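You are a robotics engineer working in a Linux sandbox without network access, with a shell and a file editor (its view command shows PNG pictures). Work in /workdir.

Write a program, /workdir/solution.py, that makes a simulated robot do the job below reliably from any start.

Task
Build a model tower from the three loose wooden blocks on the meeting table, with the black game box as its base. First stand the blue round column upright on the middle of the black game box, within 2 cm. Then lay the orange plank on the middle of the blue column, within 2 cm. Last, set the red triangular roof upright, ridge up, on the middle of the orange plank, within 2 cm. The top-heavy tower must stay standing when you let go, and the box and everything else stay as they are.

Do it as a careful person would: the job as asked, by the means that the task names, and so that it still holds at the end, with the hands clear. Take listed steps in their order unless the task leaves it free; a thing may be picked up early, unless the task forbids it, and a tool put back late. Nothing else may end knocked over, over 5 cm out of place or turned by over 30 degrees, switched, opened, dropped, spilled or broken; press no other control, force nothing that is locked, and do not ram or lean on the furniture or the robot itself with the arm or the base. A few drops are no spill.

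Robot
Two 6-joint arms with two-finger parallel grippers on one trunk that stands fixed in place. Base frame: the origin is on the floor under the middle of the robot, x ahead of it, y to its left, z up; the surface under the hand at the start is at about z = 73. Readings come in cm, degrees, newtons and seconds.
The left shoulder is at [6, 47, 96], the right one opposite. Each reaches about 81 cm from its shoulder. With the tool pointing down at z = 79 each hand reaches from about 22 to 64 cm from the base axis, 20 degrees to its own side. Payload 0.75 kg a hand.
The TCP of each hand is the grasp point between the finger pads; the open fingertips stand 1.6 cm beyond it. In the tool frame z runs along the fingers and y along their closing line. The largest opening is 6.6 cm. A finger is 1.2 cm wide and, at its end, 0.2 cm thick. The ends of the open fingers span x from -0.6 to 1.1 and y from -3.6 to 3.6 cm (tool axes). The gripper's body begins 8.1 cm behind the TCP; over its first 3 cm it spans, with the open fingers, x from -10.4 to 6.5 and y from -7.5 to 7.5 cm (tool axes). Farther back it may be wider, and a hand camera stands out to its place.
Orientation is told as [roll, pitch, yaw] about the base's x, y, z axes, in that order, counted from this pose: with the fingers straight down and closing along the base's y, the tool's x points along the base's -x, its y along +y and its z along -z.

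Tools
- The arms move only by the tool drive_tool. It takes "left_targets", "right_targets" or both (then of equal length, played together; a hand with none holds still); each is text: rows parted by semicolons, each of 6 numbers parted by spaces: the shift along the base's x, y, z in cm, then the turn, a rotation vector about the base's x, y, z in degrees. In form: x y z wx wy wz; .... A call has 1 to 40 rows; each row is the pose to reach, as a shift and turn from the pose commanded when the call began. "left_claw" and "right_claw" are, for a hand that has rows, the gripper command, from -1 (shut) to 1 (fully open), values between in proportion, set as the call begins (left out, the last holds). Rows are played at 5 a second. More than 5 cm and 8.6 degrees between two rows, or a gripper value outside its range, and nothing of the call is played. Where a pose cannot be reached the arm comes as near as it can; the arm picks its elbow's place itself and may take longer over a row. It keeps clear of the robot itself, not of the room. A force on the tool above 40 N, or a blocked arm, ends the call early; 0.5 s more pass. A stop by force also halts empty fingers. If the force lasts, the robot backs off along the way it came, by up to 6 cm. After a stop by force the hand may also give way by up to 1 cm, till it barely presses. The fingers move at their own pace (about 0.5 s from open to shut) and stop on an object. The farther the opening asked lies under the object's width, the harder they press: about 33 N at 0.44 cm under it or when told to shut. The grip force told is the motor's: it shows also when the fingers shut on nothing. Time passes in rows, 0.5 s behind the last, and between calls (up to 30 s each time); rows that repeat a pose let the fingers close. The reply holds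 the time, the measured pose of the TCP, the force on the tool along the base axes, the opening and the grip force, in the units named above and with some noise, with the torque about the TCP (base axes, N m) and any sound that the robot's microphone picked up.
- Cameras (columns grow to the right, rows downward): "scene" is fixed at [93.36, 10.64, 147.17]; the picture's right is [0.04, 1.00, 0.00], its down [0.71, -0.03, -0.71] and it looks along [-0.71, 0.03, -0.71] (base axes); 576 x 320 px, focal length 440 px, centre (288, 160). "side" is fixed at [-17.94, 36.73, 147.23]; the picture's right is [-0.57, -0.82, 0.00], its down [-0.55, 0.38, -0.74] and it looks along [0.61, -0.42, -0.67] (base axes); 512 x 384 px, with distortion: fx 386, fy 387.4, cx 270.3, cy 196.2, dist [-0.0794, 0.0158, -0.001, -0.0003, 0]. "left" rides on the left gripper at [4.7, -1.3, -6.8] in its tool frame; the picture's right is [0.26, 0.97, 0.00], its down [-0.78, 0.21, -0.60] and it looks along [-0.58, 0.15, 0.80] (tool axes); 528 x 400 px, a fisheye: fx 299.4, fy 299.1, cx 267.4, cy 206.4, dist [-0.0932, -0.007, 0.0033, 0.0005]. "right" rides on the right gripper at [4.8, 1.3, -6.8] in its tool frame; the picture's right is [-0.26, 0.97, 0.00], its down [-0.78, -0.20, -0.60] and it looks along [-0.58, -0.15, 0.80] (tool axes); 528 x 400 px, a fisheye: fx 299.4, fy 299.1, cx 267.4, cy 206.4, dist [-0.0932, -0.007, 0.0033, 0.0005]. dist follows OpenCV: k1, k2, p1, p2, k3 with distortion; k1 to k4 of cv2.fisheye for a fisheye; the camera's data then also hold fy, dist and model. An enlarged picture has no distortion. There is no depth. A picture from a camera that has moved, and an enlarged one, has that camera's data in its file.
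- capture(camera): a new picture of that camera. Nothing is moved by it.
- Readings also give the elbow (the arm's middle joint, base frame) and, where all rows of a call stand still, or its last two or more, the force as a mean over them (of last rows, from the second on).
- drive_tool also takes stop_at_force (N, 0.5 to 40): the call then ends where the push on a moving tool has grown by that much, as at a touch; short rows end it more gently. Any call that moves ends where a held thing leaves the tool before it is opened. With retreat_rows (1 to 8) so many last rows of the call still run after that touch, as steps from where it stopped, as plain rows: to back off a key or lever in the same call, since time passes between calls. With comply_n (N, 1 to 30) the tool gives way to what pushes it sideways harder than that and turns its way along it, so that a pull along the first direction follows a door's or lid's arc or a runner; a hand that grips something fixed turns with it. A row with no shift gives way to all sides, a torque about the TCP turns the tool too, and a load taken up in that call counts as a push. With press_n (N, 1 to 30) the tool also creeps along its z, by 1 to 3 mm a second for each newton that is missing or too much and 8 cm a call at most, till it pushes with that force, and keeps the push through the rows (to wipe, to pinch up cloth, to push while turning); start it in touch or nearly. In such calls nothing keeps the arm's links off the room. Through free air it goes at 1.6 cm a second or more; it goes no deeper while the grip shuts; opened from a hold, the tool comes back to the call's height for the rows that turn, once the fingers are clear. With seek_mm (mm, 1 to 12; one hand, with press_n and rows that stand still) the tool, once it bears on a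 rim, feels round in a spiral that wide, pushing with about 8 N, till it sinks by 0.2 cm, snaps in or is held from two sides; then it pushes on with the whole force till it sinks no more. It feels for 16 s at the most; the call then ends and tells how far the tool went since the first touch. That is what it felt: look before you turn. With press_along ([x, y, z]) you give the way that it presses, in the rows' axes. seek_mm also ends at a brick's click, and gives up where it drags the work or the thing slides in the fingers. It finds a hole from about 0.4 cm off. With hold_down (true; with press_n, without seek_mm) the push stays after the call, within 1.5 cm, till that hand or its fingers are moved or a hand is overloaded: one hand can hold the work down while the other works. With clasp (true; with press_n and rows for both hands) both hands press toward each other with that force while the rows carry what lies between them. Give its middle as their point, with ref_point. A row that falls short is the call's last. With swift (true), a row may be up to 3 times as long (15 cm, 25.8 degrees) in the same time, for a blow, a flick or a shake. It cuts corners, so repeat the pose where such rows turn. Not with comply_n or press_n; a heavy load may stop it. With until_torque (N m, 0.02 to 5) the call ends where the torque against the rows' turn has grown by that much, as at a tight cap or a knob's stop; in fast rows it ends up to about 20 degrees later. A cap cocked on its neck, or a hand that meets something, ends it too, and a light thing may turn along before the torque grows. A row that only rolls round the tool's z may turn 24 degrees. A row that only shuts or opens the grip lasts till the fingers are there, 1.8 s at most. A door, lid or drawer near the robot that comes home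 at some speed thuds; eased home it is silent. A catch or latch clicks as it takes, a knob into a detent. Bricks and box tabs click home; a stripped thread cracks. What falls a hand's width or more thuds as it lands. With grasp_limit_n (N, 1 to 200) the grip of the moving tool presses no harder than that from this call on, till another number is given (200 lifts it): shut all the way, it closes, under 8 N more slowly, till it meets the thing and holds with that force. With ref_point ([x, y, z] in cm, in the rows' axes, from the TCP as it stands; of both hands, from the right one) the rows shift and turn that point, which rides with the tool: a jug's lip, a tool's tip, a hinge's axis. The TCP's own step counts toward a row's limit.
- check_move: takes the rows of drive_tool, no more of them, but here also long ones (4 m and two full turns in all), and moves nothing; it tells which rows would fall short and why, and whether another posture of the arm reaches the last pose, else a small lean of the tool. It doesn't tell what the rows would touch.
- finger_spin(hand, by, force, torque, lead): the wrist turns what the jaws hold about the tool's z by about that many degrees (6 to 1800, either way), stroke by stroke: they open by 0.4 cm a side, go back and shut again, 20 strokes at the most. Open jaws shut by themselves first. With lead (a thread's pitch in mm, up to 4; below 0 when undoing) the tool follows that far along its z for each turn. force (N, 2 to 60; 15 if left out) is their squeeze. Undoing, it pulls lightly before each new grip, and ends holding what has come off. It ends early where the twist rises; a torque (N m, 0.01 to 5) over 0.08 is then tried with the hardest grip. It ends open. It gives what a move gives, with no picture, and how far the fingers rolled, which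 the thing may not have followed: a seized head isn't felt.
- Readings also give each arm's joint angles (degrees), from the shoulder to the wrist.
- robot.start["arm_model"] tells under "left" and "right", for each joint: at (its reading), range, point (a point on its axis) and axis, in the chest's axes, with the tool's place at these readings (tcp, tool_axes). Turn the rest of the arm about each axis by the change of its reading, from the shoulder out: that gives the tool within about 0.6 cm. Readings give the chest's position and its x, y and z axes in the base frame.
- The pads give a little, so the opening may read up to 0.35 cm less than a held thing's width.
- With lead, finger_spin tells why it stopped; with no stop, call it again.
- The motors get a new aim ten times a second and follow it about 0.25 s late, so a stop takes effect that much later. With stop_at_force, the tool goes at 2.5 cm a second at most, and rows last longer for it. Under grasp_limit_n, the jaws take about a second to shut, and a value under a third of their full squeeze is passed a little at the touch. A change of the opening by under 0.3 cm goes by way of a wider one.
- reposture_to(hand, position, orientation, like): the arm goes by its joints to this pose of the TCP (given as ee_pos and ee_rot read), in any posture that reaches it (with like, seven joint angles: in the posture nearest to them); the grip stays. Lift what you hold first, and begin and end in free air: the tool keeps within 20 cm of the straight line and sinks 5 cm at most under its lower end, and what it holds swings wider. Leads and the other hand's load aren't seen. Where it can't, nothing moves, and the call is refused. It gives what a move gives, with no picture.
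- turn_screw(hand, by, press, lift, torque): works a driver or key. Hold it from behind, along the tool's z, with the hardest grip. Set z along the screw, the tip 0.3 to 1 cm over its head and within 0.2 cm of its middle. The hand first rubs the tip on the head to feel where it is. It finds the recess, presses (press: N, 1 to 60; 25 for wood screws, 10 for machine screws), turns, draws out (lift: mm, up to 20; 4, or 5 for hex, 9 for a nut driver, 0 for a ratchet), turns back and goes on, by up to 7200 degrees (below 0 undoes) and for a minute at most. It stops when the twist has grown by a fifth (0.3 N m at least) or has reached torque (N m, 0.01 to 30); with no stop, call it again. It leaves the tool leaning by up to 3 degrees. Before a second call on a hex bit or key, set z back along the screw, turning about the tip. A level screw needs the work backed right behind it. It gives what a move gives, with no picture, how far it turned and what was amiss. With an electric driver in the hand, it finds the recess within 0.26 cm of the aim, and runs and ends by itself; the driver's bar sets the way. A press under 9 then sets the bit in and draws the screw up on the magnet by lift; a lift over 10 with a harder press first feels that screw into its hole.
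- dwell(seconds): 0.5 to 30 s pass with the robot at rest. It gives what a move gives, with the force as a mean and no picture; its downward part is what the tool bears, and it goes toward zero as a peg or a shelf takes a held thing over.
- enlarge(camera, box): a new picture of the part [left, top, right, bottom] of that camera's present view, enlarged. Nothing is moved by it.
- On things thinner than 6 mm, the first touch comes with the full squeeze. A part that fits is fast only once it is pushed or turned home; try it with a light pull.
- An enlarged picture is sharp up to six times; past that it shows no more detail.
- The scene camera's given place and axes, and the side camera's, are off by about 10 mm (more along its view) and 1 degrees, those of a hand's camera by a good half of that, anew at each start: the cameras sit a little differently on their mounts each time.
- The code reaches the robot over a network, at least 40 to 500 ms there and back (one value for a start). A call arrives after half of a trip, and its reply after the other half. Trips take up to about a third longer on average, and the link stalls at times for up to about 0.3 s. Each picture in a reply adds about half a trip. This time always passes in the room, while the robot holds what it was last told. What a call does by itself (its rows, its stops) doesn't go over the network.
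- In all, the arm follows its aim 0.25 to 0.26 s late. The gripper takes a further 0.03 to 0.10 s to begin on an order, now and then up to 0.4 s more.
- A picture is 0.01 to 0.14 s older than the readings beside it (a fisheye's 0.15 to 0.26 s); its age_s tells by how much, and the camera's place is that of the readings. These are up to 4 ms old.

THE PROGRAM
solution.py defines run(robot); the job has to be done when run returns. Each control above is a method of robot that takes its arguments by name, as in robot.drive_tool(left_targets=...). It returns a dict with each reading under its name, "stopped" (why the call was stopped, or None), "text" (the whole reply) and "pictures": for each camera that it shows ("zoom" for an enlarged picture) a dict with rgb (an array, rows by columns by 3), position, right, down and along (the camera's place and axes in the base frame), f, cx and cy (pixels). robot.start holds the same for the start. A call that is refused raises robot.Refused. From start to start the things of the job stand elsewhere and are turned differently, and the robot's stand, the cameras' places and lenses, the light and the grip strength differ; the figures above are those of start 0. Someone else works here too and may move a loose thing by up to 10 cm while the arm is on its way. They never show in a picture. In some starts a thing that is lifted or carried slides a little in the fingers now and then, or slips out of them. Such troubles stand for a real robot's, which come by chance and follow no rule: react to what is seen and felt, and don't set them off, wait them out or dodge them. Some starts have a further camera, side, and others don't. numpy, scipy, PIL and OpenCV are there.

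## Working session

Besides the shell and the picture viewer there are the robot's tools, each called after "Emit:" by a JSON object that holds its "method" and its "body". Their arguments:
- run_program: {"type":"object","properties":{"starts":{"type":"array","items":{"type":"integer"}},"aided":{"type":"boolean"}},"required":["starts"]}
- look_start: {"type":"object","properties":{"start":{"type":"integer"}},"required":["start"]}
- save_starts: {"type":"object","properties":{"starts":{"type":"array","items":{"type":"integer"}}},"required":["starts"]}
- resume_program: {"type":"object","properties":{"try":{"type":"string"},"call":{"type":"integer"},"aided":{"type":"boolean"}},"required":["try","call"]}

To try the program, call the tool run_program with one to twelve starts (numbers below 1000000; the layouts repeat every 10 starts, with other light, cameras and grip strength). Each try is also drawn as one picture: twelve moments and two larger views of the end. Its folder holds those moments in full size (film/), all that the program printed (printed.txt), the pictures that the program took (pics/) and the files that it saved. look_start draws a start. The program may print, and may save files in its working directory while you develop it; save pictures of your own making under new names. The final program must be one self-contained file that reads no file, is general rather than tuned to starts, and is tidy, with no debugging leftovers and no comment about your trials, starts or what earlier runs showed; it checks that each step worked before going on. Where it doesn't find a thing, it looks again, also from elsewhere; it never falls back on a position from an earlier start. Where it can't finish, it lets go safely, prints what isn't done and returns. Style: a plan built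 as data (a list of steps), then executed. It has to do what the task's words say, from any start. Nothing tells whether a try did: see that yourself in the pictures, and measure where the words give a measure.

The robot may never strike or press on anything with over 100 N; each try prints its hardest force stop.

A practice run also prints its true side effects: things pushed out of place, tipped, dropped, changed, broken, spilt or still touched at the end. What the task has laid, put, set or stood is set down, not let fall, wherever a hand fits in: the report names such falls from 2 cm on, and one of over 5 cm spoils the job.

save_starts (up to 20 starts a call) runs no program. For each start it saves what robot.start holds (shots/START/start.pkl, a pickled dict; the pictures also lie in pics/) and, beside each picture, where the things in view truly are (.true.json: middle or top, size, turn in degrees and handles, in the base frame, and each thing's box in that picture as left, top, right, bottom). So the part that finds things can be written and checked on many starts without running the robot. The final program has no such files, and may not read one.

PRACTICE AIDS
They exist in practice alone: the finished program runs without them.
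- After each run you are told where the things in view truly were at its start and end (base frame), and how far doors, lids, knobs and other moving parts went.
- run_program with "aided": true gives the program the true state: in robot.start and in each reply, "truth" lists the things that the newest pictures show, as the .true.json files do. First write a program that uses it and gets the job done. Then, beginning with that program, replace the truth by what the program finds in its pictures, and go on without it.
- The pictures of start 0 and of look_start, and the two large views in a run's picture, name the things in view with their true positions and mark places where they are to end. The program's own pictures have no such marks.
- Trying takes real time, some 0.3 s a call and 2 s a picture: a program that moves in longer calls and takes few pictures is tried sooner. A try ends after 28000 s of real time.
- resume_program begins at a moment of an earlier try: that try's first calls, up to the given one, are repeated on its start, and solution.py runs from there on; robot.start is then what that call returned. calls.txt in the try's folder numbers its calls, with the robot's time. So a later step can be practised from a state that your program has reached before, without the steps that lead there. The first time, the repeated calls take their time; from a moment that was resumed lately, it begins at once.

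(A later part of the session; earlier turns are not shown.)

```bash
cd /workdir && ls && ls runs && wc -l src/*.py && cat mk.sh && cat runs/007_start3/printed.txt | head -300
```

```text
a.txt
all_src.py
b.txt
cams.pkl
cand.pkl
dev.py
dev_lid.py
lib_dev.py
mk.sh
o2.txt
pics
rooms0.pkl
rooms20.pkl
runs
shots
solution.py
src
src_v0
src_v1
start0
t_a.py
t_b.py
t_blk.py
t_blk2.py
t_blk3.py
t_col.py
t_err.py
t_find.py
t_fing.py
t_joint.py
t_lid.py
t_load.py
t_looks.py
t_plan.py
t_plate.py
t_room.py
t_show.py
t_start.py
t_tab.py
t_tab2.py
view
002_start0
003_start5
005_start0
006_start0
006_start1
007_start2
007_start3
007_start4
007_start5
   31 src/base0.py
   34 src/exp1.py
  225 src/p1_geom.py
  227 src/p2_lid.py
   48 src/p3_fingers.py
  237 src/p4_blocks.py
   59 src/p5_room.py
  242 src/p6_arm.py
  191 src/p7_plan.py
  375 src/p8_job.py
   77 src/rec.py
 1746 total
#!/bin/bash
cd /workdir; if [ "$1" = final ]; then cat src/p[0-9]*.py > solution.py; else cat src/p[0-9]*.py src/rec.py > solution.py; fi; python -c "import solution" && wc -l solution.py
  0 survey {'me box': ([50.9, 0.4, 77.0], -30, 0), 'd roof': ([24.7, -10.2, 73.0], 45, 0), ' plank': ([59.6, 19.0, 73.0], 46, 0), 'column': ([43.4, 34.3, 73.0], 0, 0)} cpu 24
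  0 LEG blue column left cost 0.7 skew 0 [43.4 34.3 75.5] yaw 50 lean 30 d 37.1 q [  48.   42. -122.] 
  0   route r worst 0.8 top 103
  1   route l worst 0.4 top 102
  4    look l lid  roll 2.3 off [-0.6  0.2 -0.1] [-1.1  1.7  0.3] sd 0.79 
  4      inspect blue column True credit 0.78 shown 1.00 pinch [-3.39 -3.33 11.36] err [ 0.66 -0.52 -0.  ] tilt 0.0/0
 12      eased, miss [ 0.05 -0.07  0.09 -0.29 -0.02 -0.31]
 14    look l lid  roll 2.5 off [-0.3  0.3 -0. ] [-0.8  1.6  0.4] sd 0.69 
 14      inspect blue column False credit 0.00 shown 1.00 pinch [-0.47 -0.11  5.02] err [ 2.57  6.79 -0.  ] tilt 0.0/0
Trouble: the blue column is not where it was seen.
 15   route l worst 1.4 top 101
 22 survey {'me box': ([50.9, 0.4, 77.0], -30, 0), 'd roof': ([24.7, -10.2, 73.0], 45, 0), ' plank': ([59.6, 19.0, 73.0], 46, 0), 'column': ([40.9, 25.9, 73.0], 0, 0)} cpu 28
 22 LEG blue column left cost 0.7 skew 0 [40.9 25.9 75.5] yaw 40 lean 30 d 38.8 q [  46.   44. -121.] 
 22   route l worst 0.9 top 103
 25    look l lid  roll 2.6 off [-0.5  0.3 -0.1] [-0.7  2.   0.5] sd 0.73 
 25      inspect blue column True credit 0.83 shown 1.00 pinch [-4.28 -2.38 10.77] err [ 0.13 -0.61 -0.  ] tilt 0.0/0
 34      eased, miss [-0.05  0.    0.11 -0.15 -0.04 -0.09]
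 36    look l lid  roll 2.5 off [-0.5  0.3 -0. ] [-0.7  1.9  0.4] sd 0.66 
 36      inspect blue column True credit 0.91 shown 1.00 pinch [-1.02 -0.91  4.98] err [ 0.09 -0.64 -0.  ] tilt 0.0/0
 39      eased, miss [ 0.06  0.02  0.01 -0.08  0.26 -0.11]
 41    look l lid  roll 2.5 off [-0.5  0.3 -0. ] [-0.6  1.9  0.4] sd 0.60 
 41      inspect blue column True credit 0.63 shown 1.00 pinch [ 0.02 -0.03  2.43] err [ 0.06 -0.63  0.  ] tilt 0.0/0
 42    shut 3.46
 44    look l lid  roll 2.6 off [-0.5  0.3 -0.1] [-0.5  1.8  0.4] sd 0.61 load [np.float64(0.74), np.float64(0.74), np.float64(0.7), np.float64(0.74), np.float64(0.45), np.float64(0.48), np.float64(0.75), np.float64(0.76), np.float64(0.75), np.float64(0.77), np.float64(0.75), np.float64(0.76), np.float64(0.58), np.float64(0.54), np.float64(0.68), np.float64(0.6), np.float64(0.44), np.float64(0.53), np.float64(0.75), np.float64(0.74), np.float64(0.44), np.float64(0.61), np.float64(0.74), np.float64(0.76), np.float64(0.56), np.float64(0.76), np.float64(0.57), np.float64(0.53), np.float64(0.75), np.float64(0.51), np.float64(0.38), np.float64(0.63), np.float64(0.29), np.float64(0.23), np.float64(0.68), np.float64(0.62), np.float64(0.48), np.float64(0.55), np.float64(0.62), np.float64(0.75), np.float64(0.51), np.float64(0.52), np.float64(0.38), np.float64(0.35), np.float64(0.39), np.float64(0.41)] w 3.46 mid [0.31 0.08 1.01] err [ 0.06 -0.64  0.02] tilt 0.3/0
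 44   place [50.8  0.3 79.4] yaw -40 lean 31 d 54.4 q [  6.  35. -11.]
 44   route l worst 0.3 top 83
 47    look l lid 103/104 103/104 104/105. roll 1.0 off [-0.1  0.7 -0.1] [ 0.4  1.4 -0.3] sd 0.21 load [np.float64(0.88), np.float64(0.87)] w 3.46 mid [0.31 0.09 1.  ] err [ 0.06 -0.13  0.08] tilt 0.9/2
 52      eased, miss [ 0.2  -0.27  0.5  -0.74 -0.69 -0.05]
 54    look l lid 75/77 75/77 75/77. roll 0.8 off [-0.1  0.7 -0.1] [ 0.3  1.1 -0.3] sd 0.10 load [np.float64(0.9), np.float64(0.88)] w 3.46 mid [0.32 0.1  1.01] err [ 0.05 -0.07  0.04] tilt 0.3/1
 58      eased, miss [0.01 0.15 0.2  0.13 0.04 0.1 ]
 60    look l lid 74/76 74/76 74/76. roll 0.7 off [-0.1  0.8 -0.1] [ 0.3  1.1 -0.3] sd 0.09 load [np.float64(0.83), np.float64(0.82), np.float64(0.77), np.float64(0.87)] w 3.46 mid [0.29 0.11 1.02] err [ 0.12 -0.08  0.04] tilt 2.0/1
 62    touch_down True gap 0.28 moved [-0.04  0.04 -0.16 -0.    0.01 -0.02]
 66    look l lid 142/149 142/149 142/148. roll 0.5 off [-0.2  0.7 -0.1] [ 0.3  1.3 -0.3] sd 0.14 
 66      inspect blue column True credit 0.82 shown 1.00 pinch [5.91 0.82 8.29] err [ 0.16 -0.12 -0.  ] tilt 0.0/0
 66   PUT [0.04, inf, inf]
 66 LEG orange plank left cost 5.3 skew -22 [59.6 19.  74. ] yaw 24 lean 30 d 54.8 q [ 34.  50. -80.] 
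 66   route l worst 0.1 top 85
 69    look l lid  roll 1.7 off [-0.3  0.5 -0.1] [-0.3  2.   0.3] sd 0.57 
 69      inspect orange plank True credit 0.82 shown 1.00 pinch [-4.88  2.43  9.1 ] err [ 0.26 -0.35 -0.  ] tilt 0.0/0
 78      eased, miss [ 0.1  -0.15  0.58 -0.21 -0.27  0.06]
 80    look l lid  roll 1.5 off [-0.3  0.6 -0.1] [-0.5  1.9  0.1] sd 0.58 
 80      inspect orange plank True credit 0.90 shown 1.00 pinch [-1.23  0.83  2.93] err [ 0.22 -0.43  0.  ] tilt 0.0/0
 83      eased, miss [-0.04 -0.01 -0.07 -0.18  0.05 -0.17]
 85    look l lid  roll 1.5 off [-0.3  0.6 -0.2] [-0.6  2.   0.1] sd 0.55 
 85      inspect orange plank True credit 0.98 shown 1.00 pinch [-0.12 -0.06  1.21] err [ 0.51 -0.26 -0.  ] tilt 0.0/0
 86    shut 3.93
 88    look l lid  roll 1.4 off [-0.2  0.7 -0.1] [-1.   2.4  0. ] sd 0.51 load [np.float64(0.78), np.float64(0.99)] w 3.93 mid [0.18 0.08 1.26] err [ 0.35 -0.37  0.13] tilt 1.5/0
 88   place [50.6  0.5 83. ] yaw -43 lean 30 d 54.5 q [ 5. 40. -7.]
 88   vantage [3.9  8.65 0.  ]
 88   route l worst 0.1 top 87
Trouble: the orange plank is no longer between the fingers.
 90   route l worst 1.2 top 101
 97 survey {'me box': ([50.9, 0.4, 77.0], -30, 0), 'd roof': ([24.7, -10.2, 73.0], 45, 0), ' plank': ([58.3, 19.2, 73.0], 23, 0), 'column': ([50.8, 0.4, 77.0], 129, 0)} cpu 50
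 97 LEG orange plank left cost 2.6 skew 0 [58.3 19.2 74. ] yaw 23 lean 30 d 53.4 q [ 36.  47. -81.] 
 97   route l worst 0.5 top 104
100    look l lid  roll 2.0 off [-0.4  0.5 -0.1] [-0.7  2.3  0.2] sd 0.64 
100      inspect orange plank True credit 0.84 shown 1.00 pinch [-5.05  0.59  9.54] err [ 0.14 -0.69 -0.  ] tilt 0.0/0
110      eased, miss [-0.22 -0.02  0.02  0.04  0.15 -0.42]
112    look l lid  roll 1.9 off [-0.4  0.4 -0.1] [-0.6  2.   0.1] sd 0.60 
112      inspect orange plank True credit 0.96 shown 1.00 pinch [-1.39 -0.04  3.58] err [ 0.19 -0.67 -0.  ] tilt 0.0/0
116      eased, miss [ 0.01  0.04  0.03  0.13 -0.05  0.21]
118    look l lid  roll 1.9 off [-0.4  0.4 -0. ] [-0.7  2.1  0.1] sd 0.56 
118      inspect orange plank True credit 0.96 shown 1.00 pinch [ 0.07 -0.04  0.9 ] err [ 0.15 -0.69  0.  ] tilt 0.0/0
119    shut 3.89
121    look l lid  roll 2.0 off [-0.4  0.4 -0.1] [-0.6  2.1  0.2] sd 0.52 load [np.float64(0.94), np.float64(0.95)] w 3.89 mid [0.39 0.03 0.95] err [ 0.13 -0.71  0.02] tilt 0.5/0
121   place [50.9  0.3 82.9] yaw -50 lean 30 d 54.8 q [-3. 40.  7.]
121   vantage [5.02 8.05 0.  ]
121   route l worst 0.1 top 87
Trouble: the orange plank is no longer between the fingers.
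123   route l worst 1.2 top 101
130 survey {'me box': ([50.9, 0.4, 77.0], -30, 0), 'd roof': ([24.7, -10.2, 73.0], 45, 0), ' plank': ([57.7, 20.3, 73.0], 2, 0), 'column': ([50.8, 0.4, 77.0], 129, 0)} cpu 65
130 LEG orange plank left cost 1.6 skew 0 [57.7 20.3 74. ] yaw 2 lean 30 d 49.6 q [ 35.  30. -62.] 
130   route l worst 0.8 top 104
133    look l lid  roll 1.5 off [-0.4  0.4 -0.1] [-0.6  2.3 -0.3] sd 0.62 
133      inspect orange plank True credit 0.94 shown 1.00 pinch [-5.35  0.79 10.24] err [ 0.15 -0.76 -0.  ] tilt 0.0/0
141      eased, miss [-0.03 -0.03  0.   -0.07 -0.19  0.13]
143    look l lid  roll 1.4 off [-0.4  0.4  0.1] [-0.5  1.9 -0.3] sd 0.59 
143      inspect orange plank True credit 1.00 shown 1.00 pinch [-1.53 -0.03  3.6 ] err [ 0.22 -0.72 -0.  ] tilt 0.0/0
150      eased, miss [-0.2  -0.05 -0.01  0.05  0.39 -0.5 ]
152    look l lid  roll 1.4 off [-0.4  0.4  0.1] [-0.5  2.1 -0.3] sd 0.56 
152      inspect orange plank True credit 1.00 shown 1.00 pinch [0.23 0.02 0.95] err [ 0.18 -0.69 -0.  ] tilt 0.0/0
153    shut 3.89
155    look l lid  roll 1.5 off [-0.4  0.4 -0. ] [-0.4  2.1 -0.3] sd 0.52 load [np.float64(0.92), np.float64(0.98)] w 3.89 mid [0.36 0.07 0.99] err [ 0.15 -0.76  0.02] tilt 0.8/0
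155   place [50.8  0.3 82.9] yaw -60 lean 30 d 55.1 q [-11.  42.  22.]
155   vantage [-7.77 -4.55  0.  ]
155   route l worst 0.0 top 87
159    look l lid 76/80 76/80 77/78. roll 0.8 off [-0.1  0.6  0. ] [ 0.2  1.3 -0.6] sd 0.29 load [np.float64(0.86), np.float64(0.9)] w 3.89 mid [0.34 0.04 0.95] err [ 0.04 -0.23  0.02] tilt 0.1/1
159      inspect blue column True credit 0.99 shown 1.00 pinch [ 1.25  8.47 12.29] err [ 0.12 -0.08 -0.  ] tilt 0.0/0
159   route l worst 0.5 top 89
162    look l lid 58/58 58/58 58/58. roll 0.9 off [-0.1  0.6  0.1] [-0.1  1.1 -0.6] sd 0.27 load [np.float64(0.88), np.float64(0.87)] w 3.89 mid [0.34 0.04 0.96] err [ 0.15 -0.21  0.05] tilt 0.4/1
167      eased, miss [ 0.    0.01 -0.05 -0.14  0.27 -0.35]
169    look l lid 69/69 69/69 69/69. roll 0.9 off [-0.1  0.6  0.1] [-0.   1.1 -0.6] sd 0.20 load [np.float64(0.85), np.float64(0.89)] w 3.89 mid [ 0.28 -0.06  0.72] err [-0.02 -0.22  0.29] tilt 3.3/1
172      eased, miss [-0.02  0.02  0.12 -0.46 -0.15  0.05]
174    look l lid 73/75 73/75 73/75. roll 1.0 off [-0.1  0.6  0. ] [-0.   1.3 -0.5] sd 0.17 load [np.float64(0.79), np.float64(0.73), np.float64(0.73), np.float64(0.64), np.float64(0.67), np.float64(0.56), np.float64(0.74), np.float64(0.84), np.float64(0.57), np.float64(0.5), np.float64(0.65), np.float64(0.49), np.float64(0.63), np.float64(0.4), np.float64(0.76), np.float64(0.76), np.float64(0.43), np.float64(0.58), np.float64(0.71), np.float64(0.53), np.float64(0.61), np.float64(0.39), np.float64(0.54), np.float64(0.79), np.float64(0.46), np.float64(0.89)] w 3.89 mid [0.36 0.03 0.92] err [ 0.11 -0.22  0.05] tilt 3.9/5
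175    touch_down True gap -0.04 moved [ 0.04 -0.05  0.   -0.01  0.   -0.1 ]
179    look l lid 149/151 149/151 149/151. roll 0.8 off [-0.2  0.6  0.1] [-0.2  1.4 -0.6] sd 0.21 
179      inspect orange plank True credit 0.96 shown 1.00 pinch [-4.32 -0.58  8.31] err [ 0.06 -0.11 -0.  ] tilt 0.0/0
179   PUT [0.04, 0.14, inf]
179 LEG red roof left cost 3.0 skew 0 [ 24.7 -10.2  74.3] yaw -135 lean 37 d 55.8 q [-43.  59.  96.] 
179   route l worst 0.2 top 90
182    look l lid  roll 1.2 off [-0.2  0.5  0.4] [-1.   1.6 -0.3] sd 0.59 
182      inspect red roof True credit 0.97 shown 1.00 pinch [ 6.25 -0.62  9.47] err [-0.3   0.27  0.05] tilt 0.0/0
190      eased, miss [ 0.01  0.04  0.03 -0.15  0.07  0.27]
192    look l lid  roll 1.1 off [-0.3  0.5  0.4] [-0.8  1.5 -0.4] sd 0.57 
192      inspect red roof True credit 0.98 shown 1.00 pinch [ 1.95 -0.11  3.66] err [-0.43  0.21  0.05] tilt 0.0/0
196      eased, miss [0.01 0.02 0.02 0.02 0.06 0.21]
198    look l lid  roll 1.1 off [-0.2  0.5  0.4] [-0.7  1.5 -0.4] sd 0.55 
198      inspect red roof True credit 1.00 shown 1.00 pinch [-0.08 -0.07  1.23] err [-0.44  0.23  0.05] tilt 0.0/0
199    shut 3.89
201    look l lid  roll 1.2 off [-0.2  0.5  0.3] [-0.8  1.3 -0.3] sd 0.51 load [np.float64(0.97), np.float64(1.0)] w 3.89 mid [0.52 0.07 1.09] err [-0.44  0.16 -0.05] tilt 0.4/1
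201   place [50.9  0.3 85.3] yaw -59 lean 38 d 53.0 q [-17.  32.  27.]
201   vantage [-9.24 -2.14  0.  ]
201   route l worst 0.2 top 89
Trouble: the red roof is no longer between the fingers.
203   route l worst 1.2 top 101
210 survey {'me box': ([50.9, 0.4, 77.0], -30, 0), 'column': ([50.8, 0.4, 77.0], 129, 0), 'd roof': ([25.6, -9.0, 73.0], 49, 0), ' plank': ([50.9, 0.5, 82.0], -58, 0)} cpu 79
210 LEG red roof left cost 1.8 skew 0 [25.6 -9.  74.3] yaw -131 lean 38 d 54.3 q [-45.  55.  97.] 
210   route l worst 0.5 top 103
213    look l lid  roll 1.3 off [-0.3  0.4  0.4] [-1.1  1.7 -0.4] sd 0.61 
213      inspect red roof True credit 0.86 shown 1.00 pinch [ 6.13 -0.52  8.42] err [-0.34  0.15 -0.05] tilt 0.0/0
220      eased, miss [ 0.01  0.06  0.05 -0.01  0.01 -0.25]
222    look l lid  roll 1.2 off [-0.3  0.4  0.4] [-1.   1.6 -0.4] sd 0.57 
222      inspect red roof True credit 0.98 shown 1.00 pinch [ 1.71 -0.14  3.6 ] err [-0.35  0.21 -0.05] tilt 0.0/0
228      eased, miss [ 0.17 -0.16  0.48 -0.46 -0.47  0.03]
230    look l lid  roll 1.3 off [-0.3  0.4  0.3] [-0.9  1.4 -0.4] sd 0.55 
230      inspect red roof True credit 0.97 shown 1.00 pinch [0.05 0.22 0.82] err [-0.38  0.2  -0.05] tilt 0.0/0
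231      eased, miss [ 0.25 -0.32  0.41 -0.52 -0.25  0.14]
233    look l lid  roll 1.5 off [-0.3  0.4  0.4] [-0.7  0.9 -0.1] sd 0.51 
233      inspect red roof True credit 0.98 shown 1.00 pinch [0.08 0.36 0.93] err [-0.39  0.21 -0.05] tilt 0.0/0
234      eased, miss [-0.03 -0.07  0.03 -0.11  0.19  0.02]
235    shut 3.89
237    look l lid  roll 1.6 off [-0.3  0.4  0.4] [-0.5  0.6 -0.1] sd 0.50 load [np.float64(0.98), np.float64(0.98)] w 3.89 mid [0.34 0.02 1.28] err [-0.47  0.11  0.02] tilt 1.0/0
237   place [50.9  0.6 85.3] yaw -58 lean 38 d 52.5 q [-19.  31.  28.]
237   vantage [-7.64 -4.76  0.  ]
237   route l worst 0.2 top 89
Trouble: the red roof is no longer between the fingers.
239   route l worst 1.2 top 101
246 survey {'me box': ([50.9, 0.4, 77.0], -30, 0), 'column': ([50.8, 0.4, 77.0], 129, 0), 'd roof': ([32.9, -8.1, 73.0], 58, 0), ' plank': ([50.9, 0.5, 82.0], -58, 0)} cpu 90
246 LEG red roof left cost 4.4 skew 0 [32.9 -8.1 74.3] yaw -122 lean 30 d 56.7 q [-33.  58.  83.] 
246   route l worst 0.5 top 103
249    look l lid 40/46 40/46 40/45. roll 1.4 off [-0.2  0.3  0.3] [-1.1  1.4 -0.4] sd 0.21 
249      inspect red roof True credit 0.89 shown 1.00 pinch [ 5.53 -0.15  9.58] err [-0.11 -0.07  0.05] tilt 0.0/0
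256      eased, miss [ 0.04 -0.01  0.11 -0.24  0.07  0.43]
258    look l lid  roll 1.3 off [-0.2  0.4  0.4] [-1.   1.5 -0.4] sd 0.44 
258      inspect red roof True credit 0.95 shown 1.00 pinch [ 1.41 -0.06  3.74] err [-0.13 -0.01  0.05] tilt 0.0/0
262      eased, miss [ 0.05  0.04  0.09 -0.1  -0.14  0.31]
264    look l lid  roll 1.3 off [-0.2  0.4  0.3] [-0.9  1.5 -0.4] sd 0.48 
264      inspect red roof True credit 1.00 shown 1.00 pinch [ 0.07 -0.04  1.23] err [-0.23 -0.08  0.05] tilt 0.0/0
265    shut 3.89
267    look l lid  roll 1.4 off [-0.2  0.4  0.3] [-1.1  1.5 -0.4] sd 0.47 load [np.float64(1.0), np.float64(0.97)] w 3.89 mid [0.25 0.   1.18] err [-0.34 -0.05 -0.05] tilt 0.3/0
267   place [50.9  0.6 85.2] yaw -48 lean 30 d 55.0 q [-2. 44.  4.]
267   vantage [-8.72 -3.74  0.  ]
267   route l worst 1.4 top 89
270    look l lid 69/69 69/69 68/70. roll 1.0 off [-0.2  0.6 -0. ] [ 0.1  1.3 -0.5] sd 0.30 load [np.float64(0.38), np.float64(0.97)] w 3.89 mid [ 0.57 -0.02  1.51] err [-0.09 -0.1   0.17] tilt 1.1/4
270      inspect orange plank True credit 0.98 shown 1.00 pinch [-1.99 -9.57  6.41] err [ 0.21 -0.06 -0.  ] tilt 0.0/0
270   route l worst 1.1 top 90
273    look l lid 52/52 52/52 51/51. roll 1.1 off [-0.3  0.6  0. ] [-0.1  1.2 -0.5] sd 0.34 load [np.float64(0.98), np.float64(0.94)] w 3.89 mid [ 0.56 -0.02  1.52] err [-0.11 -0.12  0.11] tilt 0.5/3
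279      eased, miss [ 0.08 -0.02  0.5   0.18 -0.36 -0.01]
281    look l lid 65/68 65/68 65/68. roll 1.0 off [-0.2  0.6  0. ] [ 0.1  1.2 -0.4] sd 0.26 load [np.float64(0.95), np.float64(0.98)] w 3.89 mid [0.56 0.01 1.64] err [ 0.05 -0.12  0.01] tilt 3.9/3
282      eased, miss [-0.16 -0.19  0.52 -0.86 -0.52 -0.49]
284    look l lid 64/67 64/67 64/67. roll 1.0 off [-0.1  0.7 -0. ] [ 0.2  1.2 -0.4] sd 0.24 load [np.float64(1.0), np.float64(0.94)] w 3.89 mid [ 0.57 -0.01  1.62] err [ 0.05 -0.18  0.03] tilt 1.6/2
285    touch_down True gap -0.04 moved [-0.   -0.01  0.01 -0.14 -0.01 -0.05]
289    look l lid 128/130 128/130 128/130. roll 0.8 off [-0.2  0.6  0. ] [ 0.2  1.4 -0.4] sd 0.26 
289      inspect red roof True credit 0.99 shown 1.00 pinch [5.54 0.6  7.97] err [-0.   -0.09  0.05] tilt 0.0/0
289   PUT [0.04, 0.14, 0.4]
289   route l worst 1.2 top 101
296 survey {'me box': ([50.9, 0.4, 77.0], -30, 0), 'column': ([50.8, 0.4, 77.0], 129, 0), ' plank': ([50.9, 0.5, 82.0], -58, 0), 'd roof': ([51.2, 0.8, 84.0], 134, 0)} cpu 93
296 cpu 93 extra pics None
```

```bash
cd /workdir && cat src/p8_job.py
```

```text
# ---------------------------------------------------------------- looking

CAMERA_SLACK = (0.7, 0.7, 0.7, 0.6, 0.6, 0.6)       # of a fixed camera's told place
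FIT_SLACK = (0.15, 0.15, 0.15, 0.5, 0.5, 0.5)       # between fits of different things in one picture
HOLD_SLACK = np.array([0.8, 0.3, 0.8, 4.0, 15.0, 10.0])
# how a held block may have slid along the tool's x and z and swung about its y, the least first
SLIPS = sorted(product((0, -0.9, 0.9), (0, -0.9, 0.9), (0, -20, 20, -40, 40)), key=np.count_nonzero)


class Scene:
    """What is known of the things on the table, and the ways to look at them."""

    def __init__(self, robot, hands):
        self.robot, self.hands = robot, hands
        self.poses = {PLATE: np.eye(4)}     # of all that is known and in no hand
        self.room = Room()
        self.cameras = {name: (told_pose(picture), doubt_of(CAMERA_SLACK))
                        for name, picture in robot.start["pictures"].items() if name not in ("left", "right")}
        self.decoys = {block: [] for block in LOOSE}

    def survey(self, pictures=None):
        """Looks for the box and the blocks with all cameras."""
        views = self._fixed_views(pictures)
        for hand in self.hands:
            picture = pictures[hand.side] if pictures else hand.capture()
            if len(hand.mounts) < 3 and hand.opening > FULLY_OPEN - 0.2:
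                hand.calibrate(picture)
            views[hand.side] = hand.view(picture, self.poses)
        self._locate_box(views)
        if BOX not in self.poses:
            return
        for hand in self.hands:
            hand.learn(views[hand.side])
        for view in views.values():
            view.doubt = doubt_of(FIRM)
        for block in reversed(LOOSE):
            if not any(hand.load is block for hand in self.hands) and not self.bears_load(block):
                believed = self.poses.pop(block, None)
                tops = [self.top_of(base) for base in (COLUMN, PLANK) if base in self.poses]
                frame = find_block(list(views.values()), block, self.poses[BOX], tops, believed,
                                   self.decoys[block])
                if frame is not None:
                    self.poses[block] = frame
        for view in views.values():
            self.room.add(view)

    def look(self, hand):
        """A view of a hand's camera, which also tells how the hand lies and how it holds its load."""
        picture = hand.capture()
        if hand.load:
            self._find_load(hand, picture)
        view = hand.view(picture, self.poses)
        in_view = len(LID.edges(view, self.poses[BOX], 3).points)
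        aligned = align(view, self.poses[BOX]) if in_view >= 30 else None
        if aligned is None and in_view >= 80:
            aligned = self._locate_box({**self._fixed_views(), hand.side: view})[hand.side]
        hand.learn(aligned or view)
        return aligned or view

    def inspect(self, hand, block):
        """Takes a close look at a block, and says whether it lies about where it was believed to."""
        view = self.look(hand)
        view.doubt = view.doubt + doubt_of(FIT_SLACK)
        believed = self.poses[block]
        sighting = sight(view, block, [believed], 0.7)
        if sighting.credit < 0.7:
            turns = [0] if block.stands_round(believed) else [0, -12, 12, -24, 24]
            wider = sight(view, block, [moved(believed, [0, 0, 0, 0, 0, turn]) for turn in turns], 2.8)
            sighting = max(sighting, wider, key=lambda each: each.credit)
        if sighting.credit < 0.45:
            return False
        self.poses[block] = sighting.pose
        hand.learn(sighting.view)
        return True

    def top_of(self, block):
        """The middle of a block's top."""
        frame = self.poses[block]
        return np.r_[apply(frame, block.middle)[:2], apply(frame, block.corners)[:, 2].max()]

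    def offset(self, block, base):
        """How far a block stands from the middle of a base; infinite unless it is upright on it."""
        if block not in self.poses or base not in self.poses:
            return np.inf
        miss = self.poses[block][:3, 3] - self.top_of(base)
        upright = tilt_of(self.poses[block][:3, 2]) < 10 and abs(miss[2]) < 0.5
        return norm(miss[:2]) if upright else np.inf

    def bears_load(self, block):
        return any(self.offset(other, block) < 3 for other in LOOSE)

    def _fixed_views(self, pictures=None):
        views = {name: View((pictures or self.robot.capture(camera=name)["pictures"])[name], *camera)
                 for name, camera in self.cameras.items()}
        for view in views.values():
            view.screens = self.poses
        return views

    def _locate_box(self, views):
        """Takes the box to be where the surest views show it, and corrects the views' places by it."""
        believed = self.poses.get(BOX)
        lids = {name: lid for name, view in views.items() if (lid := find_lid(view, believed))}
        if lids:
            first = next(iter(lids.values())).pose
            weights = [1 / np.trace(lid.doubt[:2, :2]) for lid in lids.values()]
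            seen = moved(first, np.average([step_between(first, lid.pose) for lid in lids.values()], 0, weights))
            if believed is None:
                self.poses[BOX] = seen
            elif norm(apply(seen, BOX.corners) - apply(believed, BOX.corners)).max() > 0.7 + 4 / sum(weights) ** 0.5:
                print("The box has been moved.")
                for block, frame in self.poses.items():
                    if block is not PLATE and frame[2, 3] > LID_Z - 0.5:
                        self.poses[block] = seen @ inverse(believed) @ frame
        for name, view in views.items() if BOX in self.poses else ():
            start = self.poses[BOX] @ inverse(lids[name].pose) @ lids[name].view.carrier if name in lids else None
            views[name] = align(view, self.poses[BOX], start) or view
        self.cameras = {name: (views[name].carrier, views[name].doubt) for name in self.cameras}
        return views

    def _find_load(self, hand, picture):
        """Fits the held block, which may have slid or swung between the fingers."""
        block, view = hand.load, View(picture, np.eye(4), mount=hand.mount)
        Fingers(hand.opening).cover(view)
        believed = hand.hold @ pose(block.middle)

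        def merit(result):
            change = step_between(believed, result.pose)
            return (result.found - 0.3 * (result.sought - result.found)
                    - min(8, 8 * norm(change[:3]) + 0.5 * norm(change[3:])))

        best = fit(view, Centred(block), believed, HOLD_SLACK / 8, narrowing(8))
        for ahead, out, swing in SLIPS:
            start = pose(PINCH + [ahead, 0, out], rot([0, swing, 0])) @ pose(-PINCH) @ believed
            best = max(best, fit(view, Centred(block), start, HOLD_SLACK, narrowing(30, 6)), key=merit)
            if best.support > 0.85:
                break
        if best.support < 0.4:
            raise Trouble(f"the {block.name} can't be made out between the fingers")
        hand.hold = best.pose @ pose(-block.middle)


class Centred:
    """A block with its frame in its middle."""

    def __init__(self, block):
        self.block = block

    def edges(self, view, frame, reach):
        return self.block.edges(view, frame @ pose(-self.block.middle), reach)


# ---------------------------------------------------------------- the job

@dataclass(frozen=True)
class Step:
    text: str
    block: Block
    base: Block


PLAN = [Step("stand the blue column on the middle of the black game box", COLUMN, BOX),
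        Step("lay the orange plank on the middle of the blue column", PLANK, COLUMN),
        Step("set the red roof, ridge up, on the middle of the orange plank", ROOF, PLANK)]
MOST_ACTIONS = 60
MOST_REPEATS = 5                        # of one and the same trouble
# where a hand looks from when a thing isn't found: fingertips, facing and lean, as for the left hand
LOOKOUTS = [((33, 20, 99), -25, 0), ((33, 14, 97), -70, -25), ((36, 26, 99), 15, -15), ((42, 14, 97), -20, 20)]


class Builder:
    """Carries out the steps of a plan."""

    def __init__(self, robot, plan):
        self.plan = plan
        self.hands = [Hand(robot, "left"), Hand(robot, "right")]
        self.scene = Scene(robot, self.hands)
        self.poses = self.scene.poses
        self.planner = Planner(self.hands, self.poses, self.scene.room)
        self.setbacks = 0                   # troubles since the last grip
        self.look_due = False               # whether all has to be looked over before the next grip
        self.scene.survey(robot.start["pictures"])

    def work(self):
        """Acts till all steps are seen to be done, or till it is of no more use."""
        troubles = Counter()
        for _ in range(MOST_ACTIONS):
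            steps = self.open_steps()
            if not steps and not self.look_due:
                return
            try:
                self.act(steps[0] if steps else None)
            except Trouble as trouble:
                print(f"Trouble: {trouble}.")
                troubles[str(trouble)] += 1
                if isinstance(trouble, Hopeless) or troubles[str(trouble)] == MOST_REPEATS:
                    return
                self.setbacks, self.look_due = self.setbacks + 1, True
                self.planner.unrest = 0.7 * (troubles[str(trouble)] - 1)

    def finish(self):
        """Lets go safely of whatever is still held, and takes the hands away."""
        for hand in self.hands:
            with suppress(Trouble):
                self.let_go(hand)
        with suppress(Trouble):
            self.withdraw()

    def open_steps(self):
        """The steps from the first on whose block does not stand well on its base."""
        for index, step in enumerate(self.plan):
            if self.scene.offset(step.block, step.base) > (1.6 if self.scene.bears_load(step.block) else 1.0):
                return self.plan[index:]
        return []

    def act(self, step):
        """Does the next thing toward a step: it sets a block down, looks round, or fetches a block."""
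        hand = next((hand for hand in self.hands if hand.load), None)
        if hand:
            if hand.load is not step.block or self.setbacks >= 3 or not self.stack(hand, step.base):
                self.let_go(hand)
        elif self.look_due:
            self.withdraw()
            self.scene.survey()
            self.look_due = False
        elif BOX not in self.poses or step.block not in self.poses:
            self.seek(step.block if BOX in self.poses else BOX)
        else:
            stray = self._stray(step)
            leg = self.planner.next_leg(stray, None) if stray else self.planner.next_leg(step.block, step.base)
            if self.take(leg) and leg.spot is not None:
                self.put_on_table(leg.hand, leg.block.alike(leg.spot))

    def seek(self, thing):
        """Looks for a thing from ever more places."""
        for ((x, y, z), yaw, lean), hand in product(LOOKOUTS, self.hands):
            goal = hand_pose([x, y * hand.sign, z], yaw * hand.sign, lean)
            if BOX not in self.poses or self.planner.cost(hand, goal[None])[0] < 2:
                self.travel(hand, goal)
                self.scene.survey()
            if thing in self.poses:
                return
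        raise Hopeless(f"the {thing.name} is nowhere to be seen")

    def take(self, leg):
        """Grips a block; False if it lies so differently from the plan that a new one is needed."""
        hand, block = leg.hand, leg.block
        planned = self.poses[block]
        self.travel(hand, planned @ leg.grip @ STAND_OFF)
        for turn, back in enumerate((3.0, 0.0, 0.0, 0.0)):
            found = self.scene.inspect(hand, block)
            change = step_between(planned, self.poses[block])
            if not found or norm(change[:3]) > 2.5 or norm(change[3:]) > 15:
                if turn:
                    hand.back_off()
                if found:
                    return False
                self.scene.decoys[block].append(self.poses[block])
                raise Trouble(f"the {block.name} is not where it was seen")
            goal = self.poses[block] @ leg.grip @ pose(-back * UP)
            if not back and norm(apply(goal, PINCH) - apply(hand.pose, PINCH)) < 0.35:
                break
            hand.ease(goal)
        hand.shut()
        if not block.width - 0.7 < hand.opening < 6.2:
            hand.release()
            hand.back_off()
            raise Trouble(f"the fingers did not close on the {block.name}")
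        hand.take_up(block, self.poses.pop(block))
        self.setbacks = 0
        self.scene.look(hand)
        return True

    def stack(self, hand, base):
        """Sets the held block on the middle of a base; False if the hand can't get there."""
        frame = self.planner.best_place(hand, *self.planner.places(hand.load, base))
        if frame is None:
            return False
        stood = self.poses[base]
        if base is not BOX:
            self.travel(hand, self.planner.vantage(hand, base, moved(frame @ inverse(hand.hold), HOVER * UP)))
            if not self.scene.inspect(hand, base):
                self.scene.survey()
            if base not in self.poses or norm((self.poses[base] - stood)[:3, 3]) > 0.5 + hand.play:
                raise Trouble(f"the {base.name} is no longer where it was put")
            self.poses[base] = stood
        self.put(hand, base, inverse(stood) @ frame)
        self.look_due |= not self.open_steps()
        return True

    def put_on_table(self, hand, frames, frame_cost=0.0):
        frame = self.planner.best_place(hand, frames, frame_cost)
        if frame is None:
            raise Trouble(f"there is no place to put the {hand.load.name} down")
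        self.put(hand, PLATE, frame)

    def let_go(self, hand):
        """Puts a hand's load on a free spot of the table; failing that, on whatever is under it."""
        if hand.load:
            with suppress(Trouble):
                self.put_on_table(hand, *self.planner.aside(hand.load, hand.pose[:3, 3]))
        if hand.load:
            self.look_due = True
            gap = apply(hand.pose @ hand.hold, hand.load.corners)[:, 2].min() - TABLE_Z
            if not hand.touch_down(gap, 3.2):
                hand.follow(np.array([hand.pose, moved(hand.pose, 2 * HOVER * UP)]))
                raise Trouble(f"there is nothing under the {hand.load.name}")
            hand.release()
            hand.back_off()

    def put(self, hand, base, place):
        """Sets the held block down in a pose that is given in the frame of a base, and checks on it."""
        block = hand.load
        self.travel(hand, moved(self.poses[base] @ place @ inverse(hand.hold), HOVER * UP))
        gap = self._steer(hand, base, place)
        if gap is None or not hand.touch_down(gap):
            hand.follow(np.array([hand.pose, moved(hand.pose, HOVER * UP)]))
            raise Trouble(f"the {block.name} could not be brought onto its place")
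        landed, level = hand.pose @ hand.hold, apply(self.poses[base] @ place, block.corners)[:, 2].min()
        self.poses[block] = block.settled(landed, level)
        hand.release()
        hand.back_off()
        self.look_due |= not self.scene.inspect(hand, block)

    def _steer(self, hand, base, place):
        """Brings the held block close over its place, and tells the gap left; None if that fails."""
        block = hand.load
        for turn in range(7):
            self.scene.look(hand)
            frame, now = self.poses[base] @ place, hand.pose @ hand.hold
            miss = norm((apply(frame, block.middle) - apply(now, block.middle))[:2])
            gap = apply(now, block.corners)[:, 2].min() - apply(frame, block.corners)[:, 2].min()
            tilt = tilt_of(now[:3, :3] @ frame[2, :3])
            unsure = base is not PLATE and hand.play > 0.5
            if unsure or miss > 3 or tilt > 15 or (gap < 0.2 and miss > 0.6):
                return None
            if gap < 0.9 and (gap < 0.2 or miss < 0.25 + 0.05 * turn and tilt < 2 + 0.5 * turn):
                return gap
            height = 1.5 if gap > 2.2 or miss > 1 or tilt > 6 else min(gap, 0.6)
            hand.ease(moved(frame @ inverse(hand.hold), height * UP))
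        return None

    def _stray(self, step):
        """The topmost of the blocks of later steps that lie in the way of the tower."""
        later = [each.block for each in self.plan[self.plan.index(step) + 1:] if each.block in self.poses]
        strays = [block for block in later if norm(self.poses[block][:2, 3] - self.poses[BOX][:2, 3]) < 8
                  or self.scene.offset(block, step.block) < 3]
        return max(strays, key=lambda block: self.scene.top_of(block)[2], default=None)

    def travel(self, hand, goal):
        for other in self.hands:
            if other is not hand:
                self.park(other)
        hand.follow(self.planner.route(hand, goal))

    def park(self, hand):
        if not hand.parked and not hand.load:
            if hand.opening < FULLY_OPEN - 0.3:
                hand.release()
            stands = np.array([hand_pose([25, y * hand.sign, 101], -55 * hand.sign, 0) for y in (38, 34, 30)])
            hand.follow(self.planner.route(hand, stands[np.argmin(self.planner.cost(hand, stands) + [0, 0.5, 1])]))
            hand.parked = True

    def withdraw(self):
        for hand in self.hands:
            self.park(hand)


def run(robot):
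    builder = Builder(robot, PLAN)
    try:
        builder.work()
    finally:
        builder.finish()
    for step in builder.open_steps():
        print(f"Not done: {step.text}.")
```

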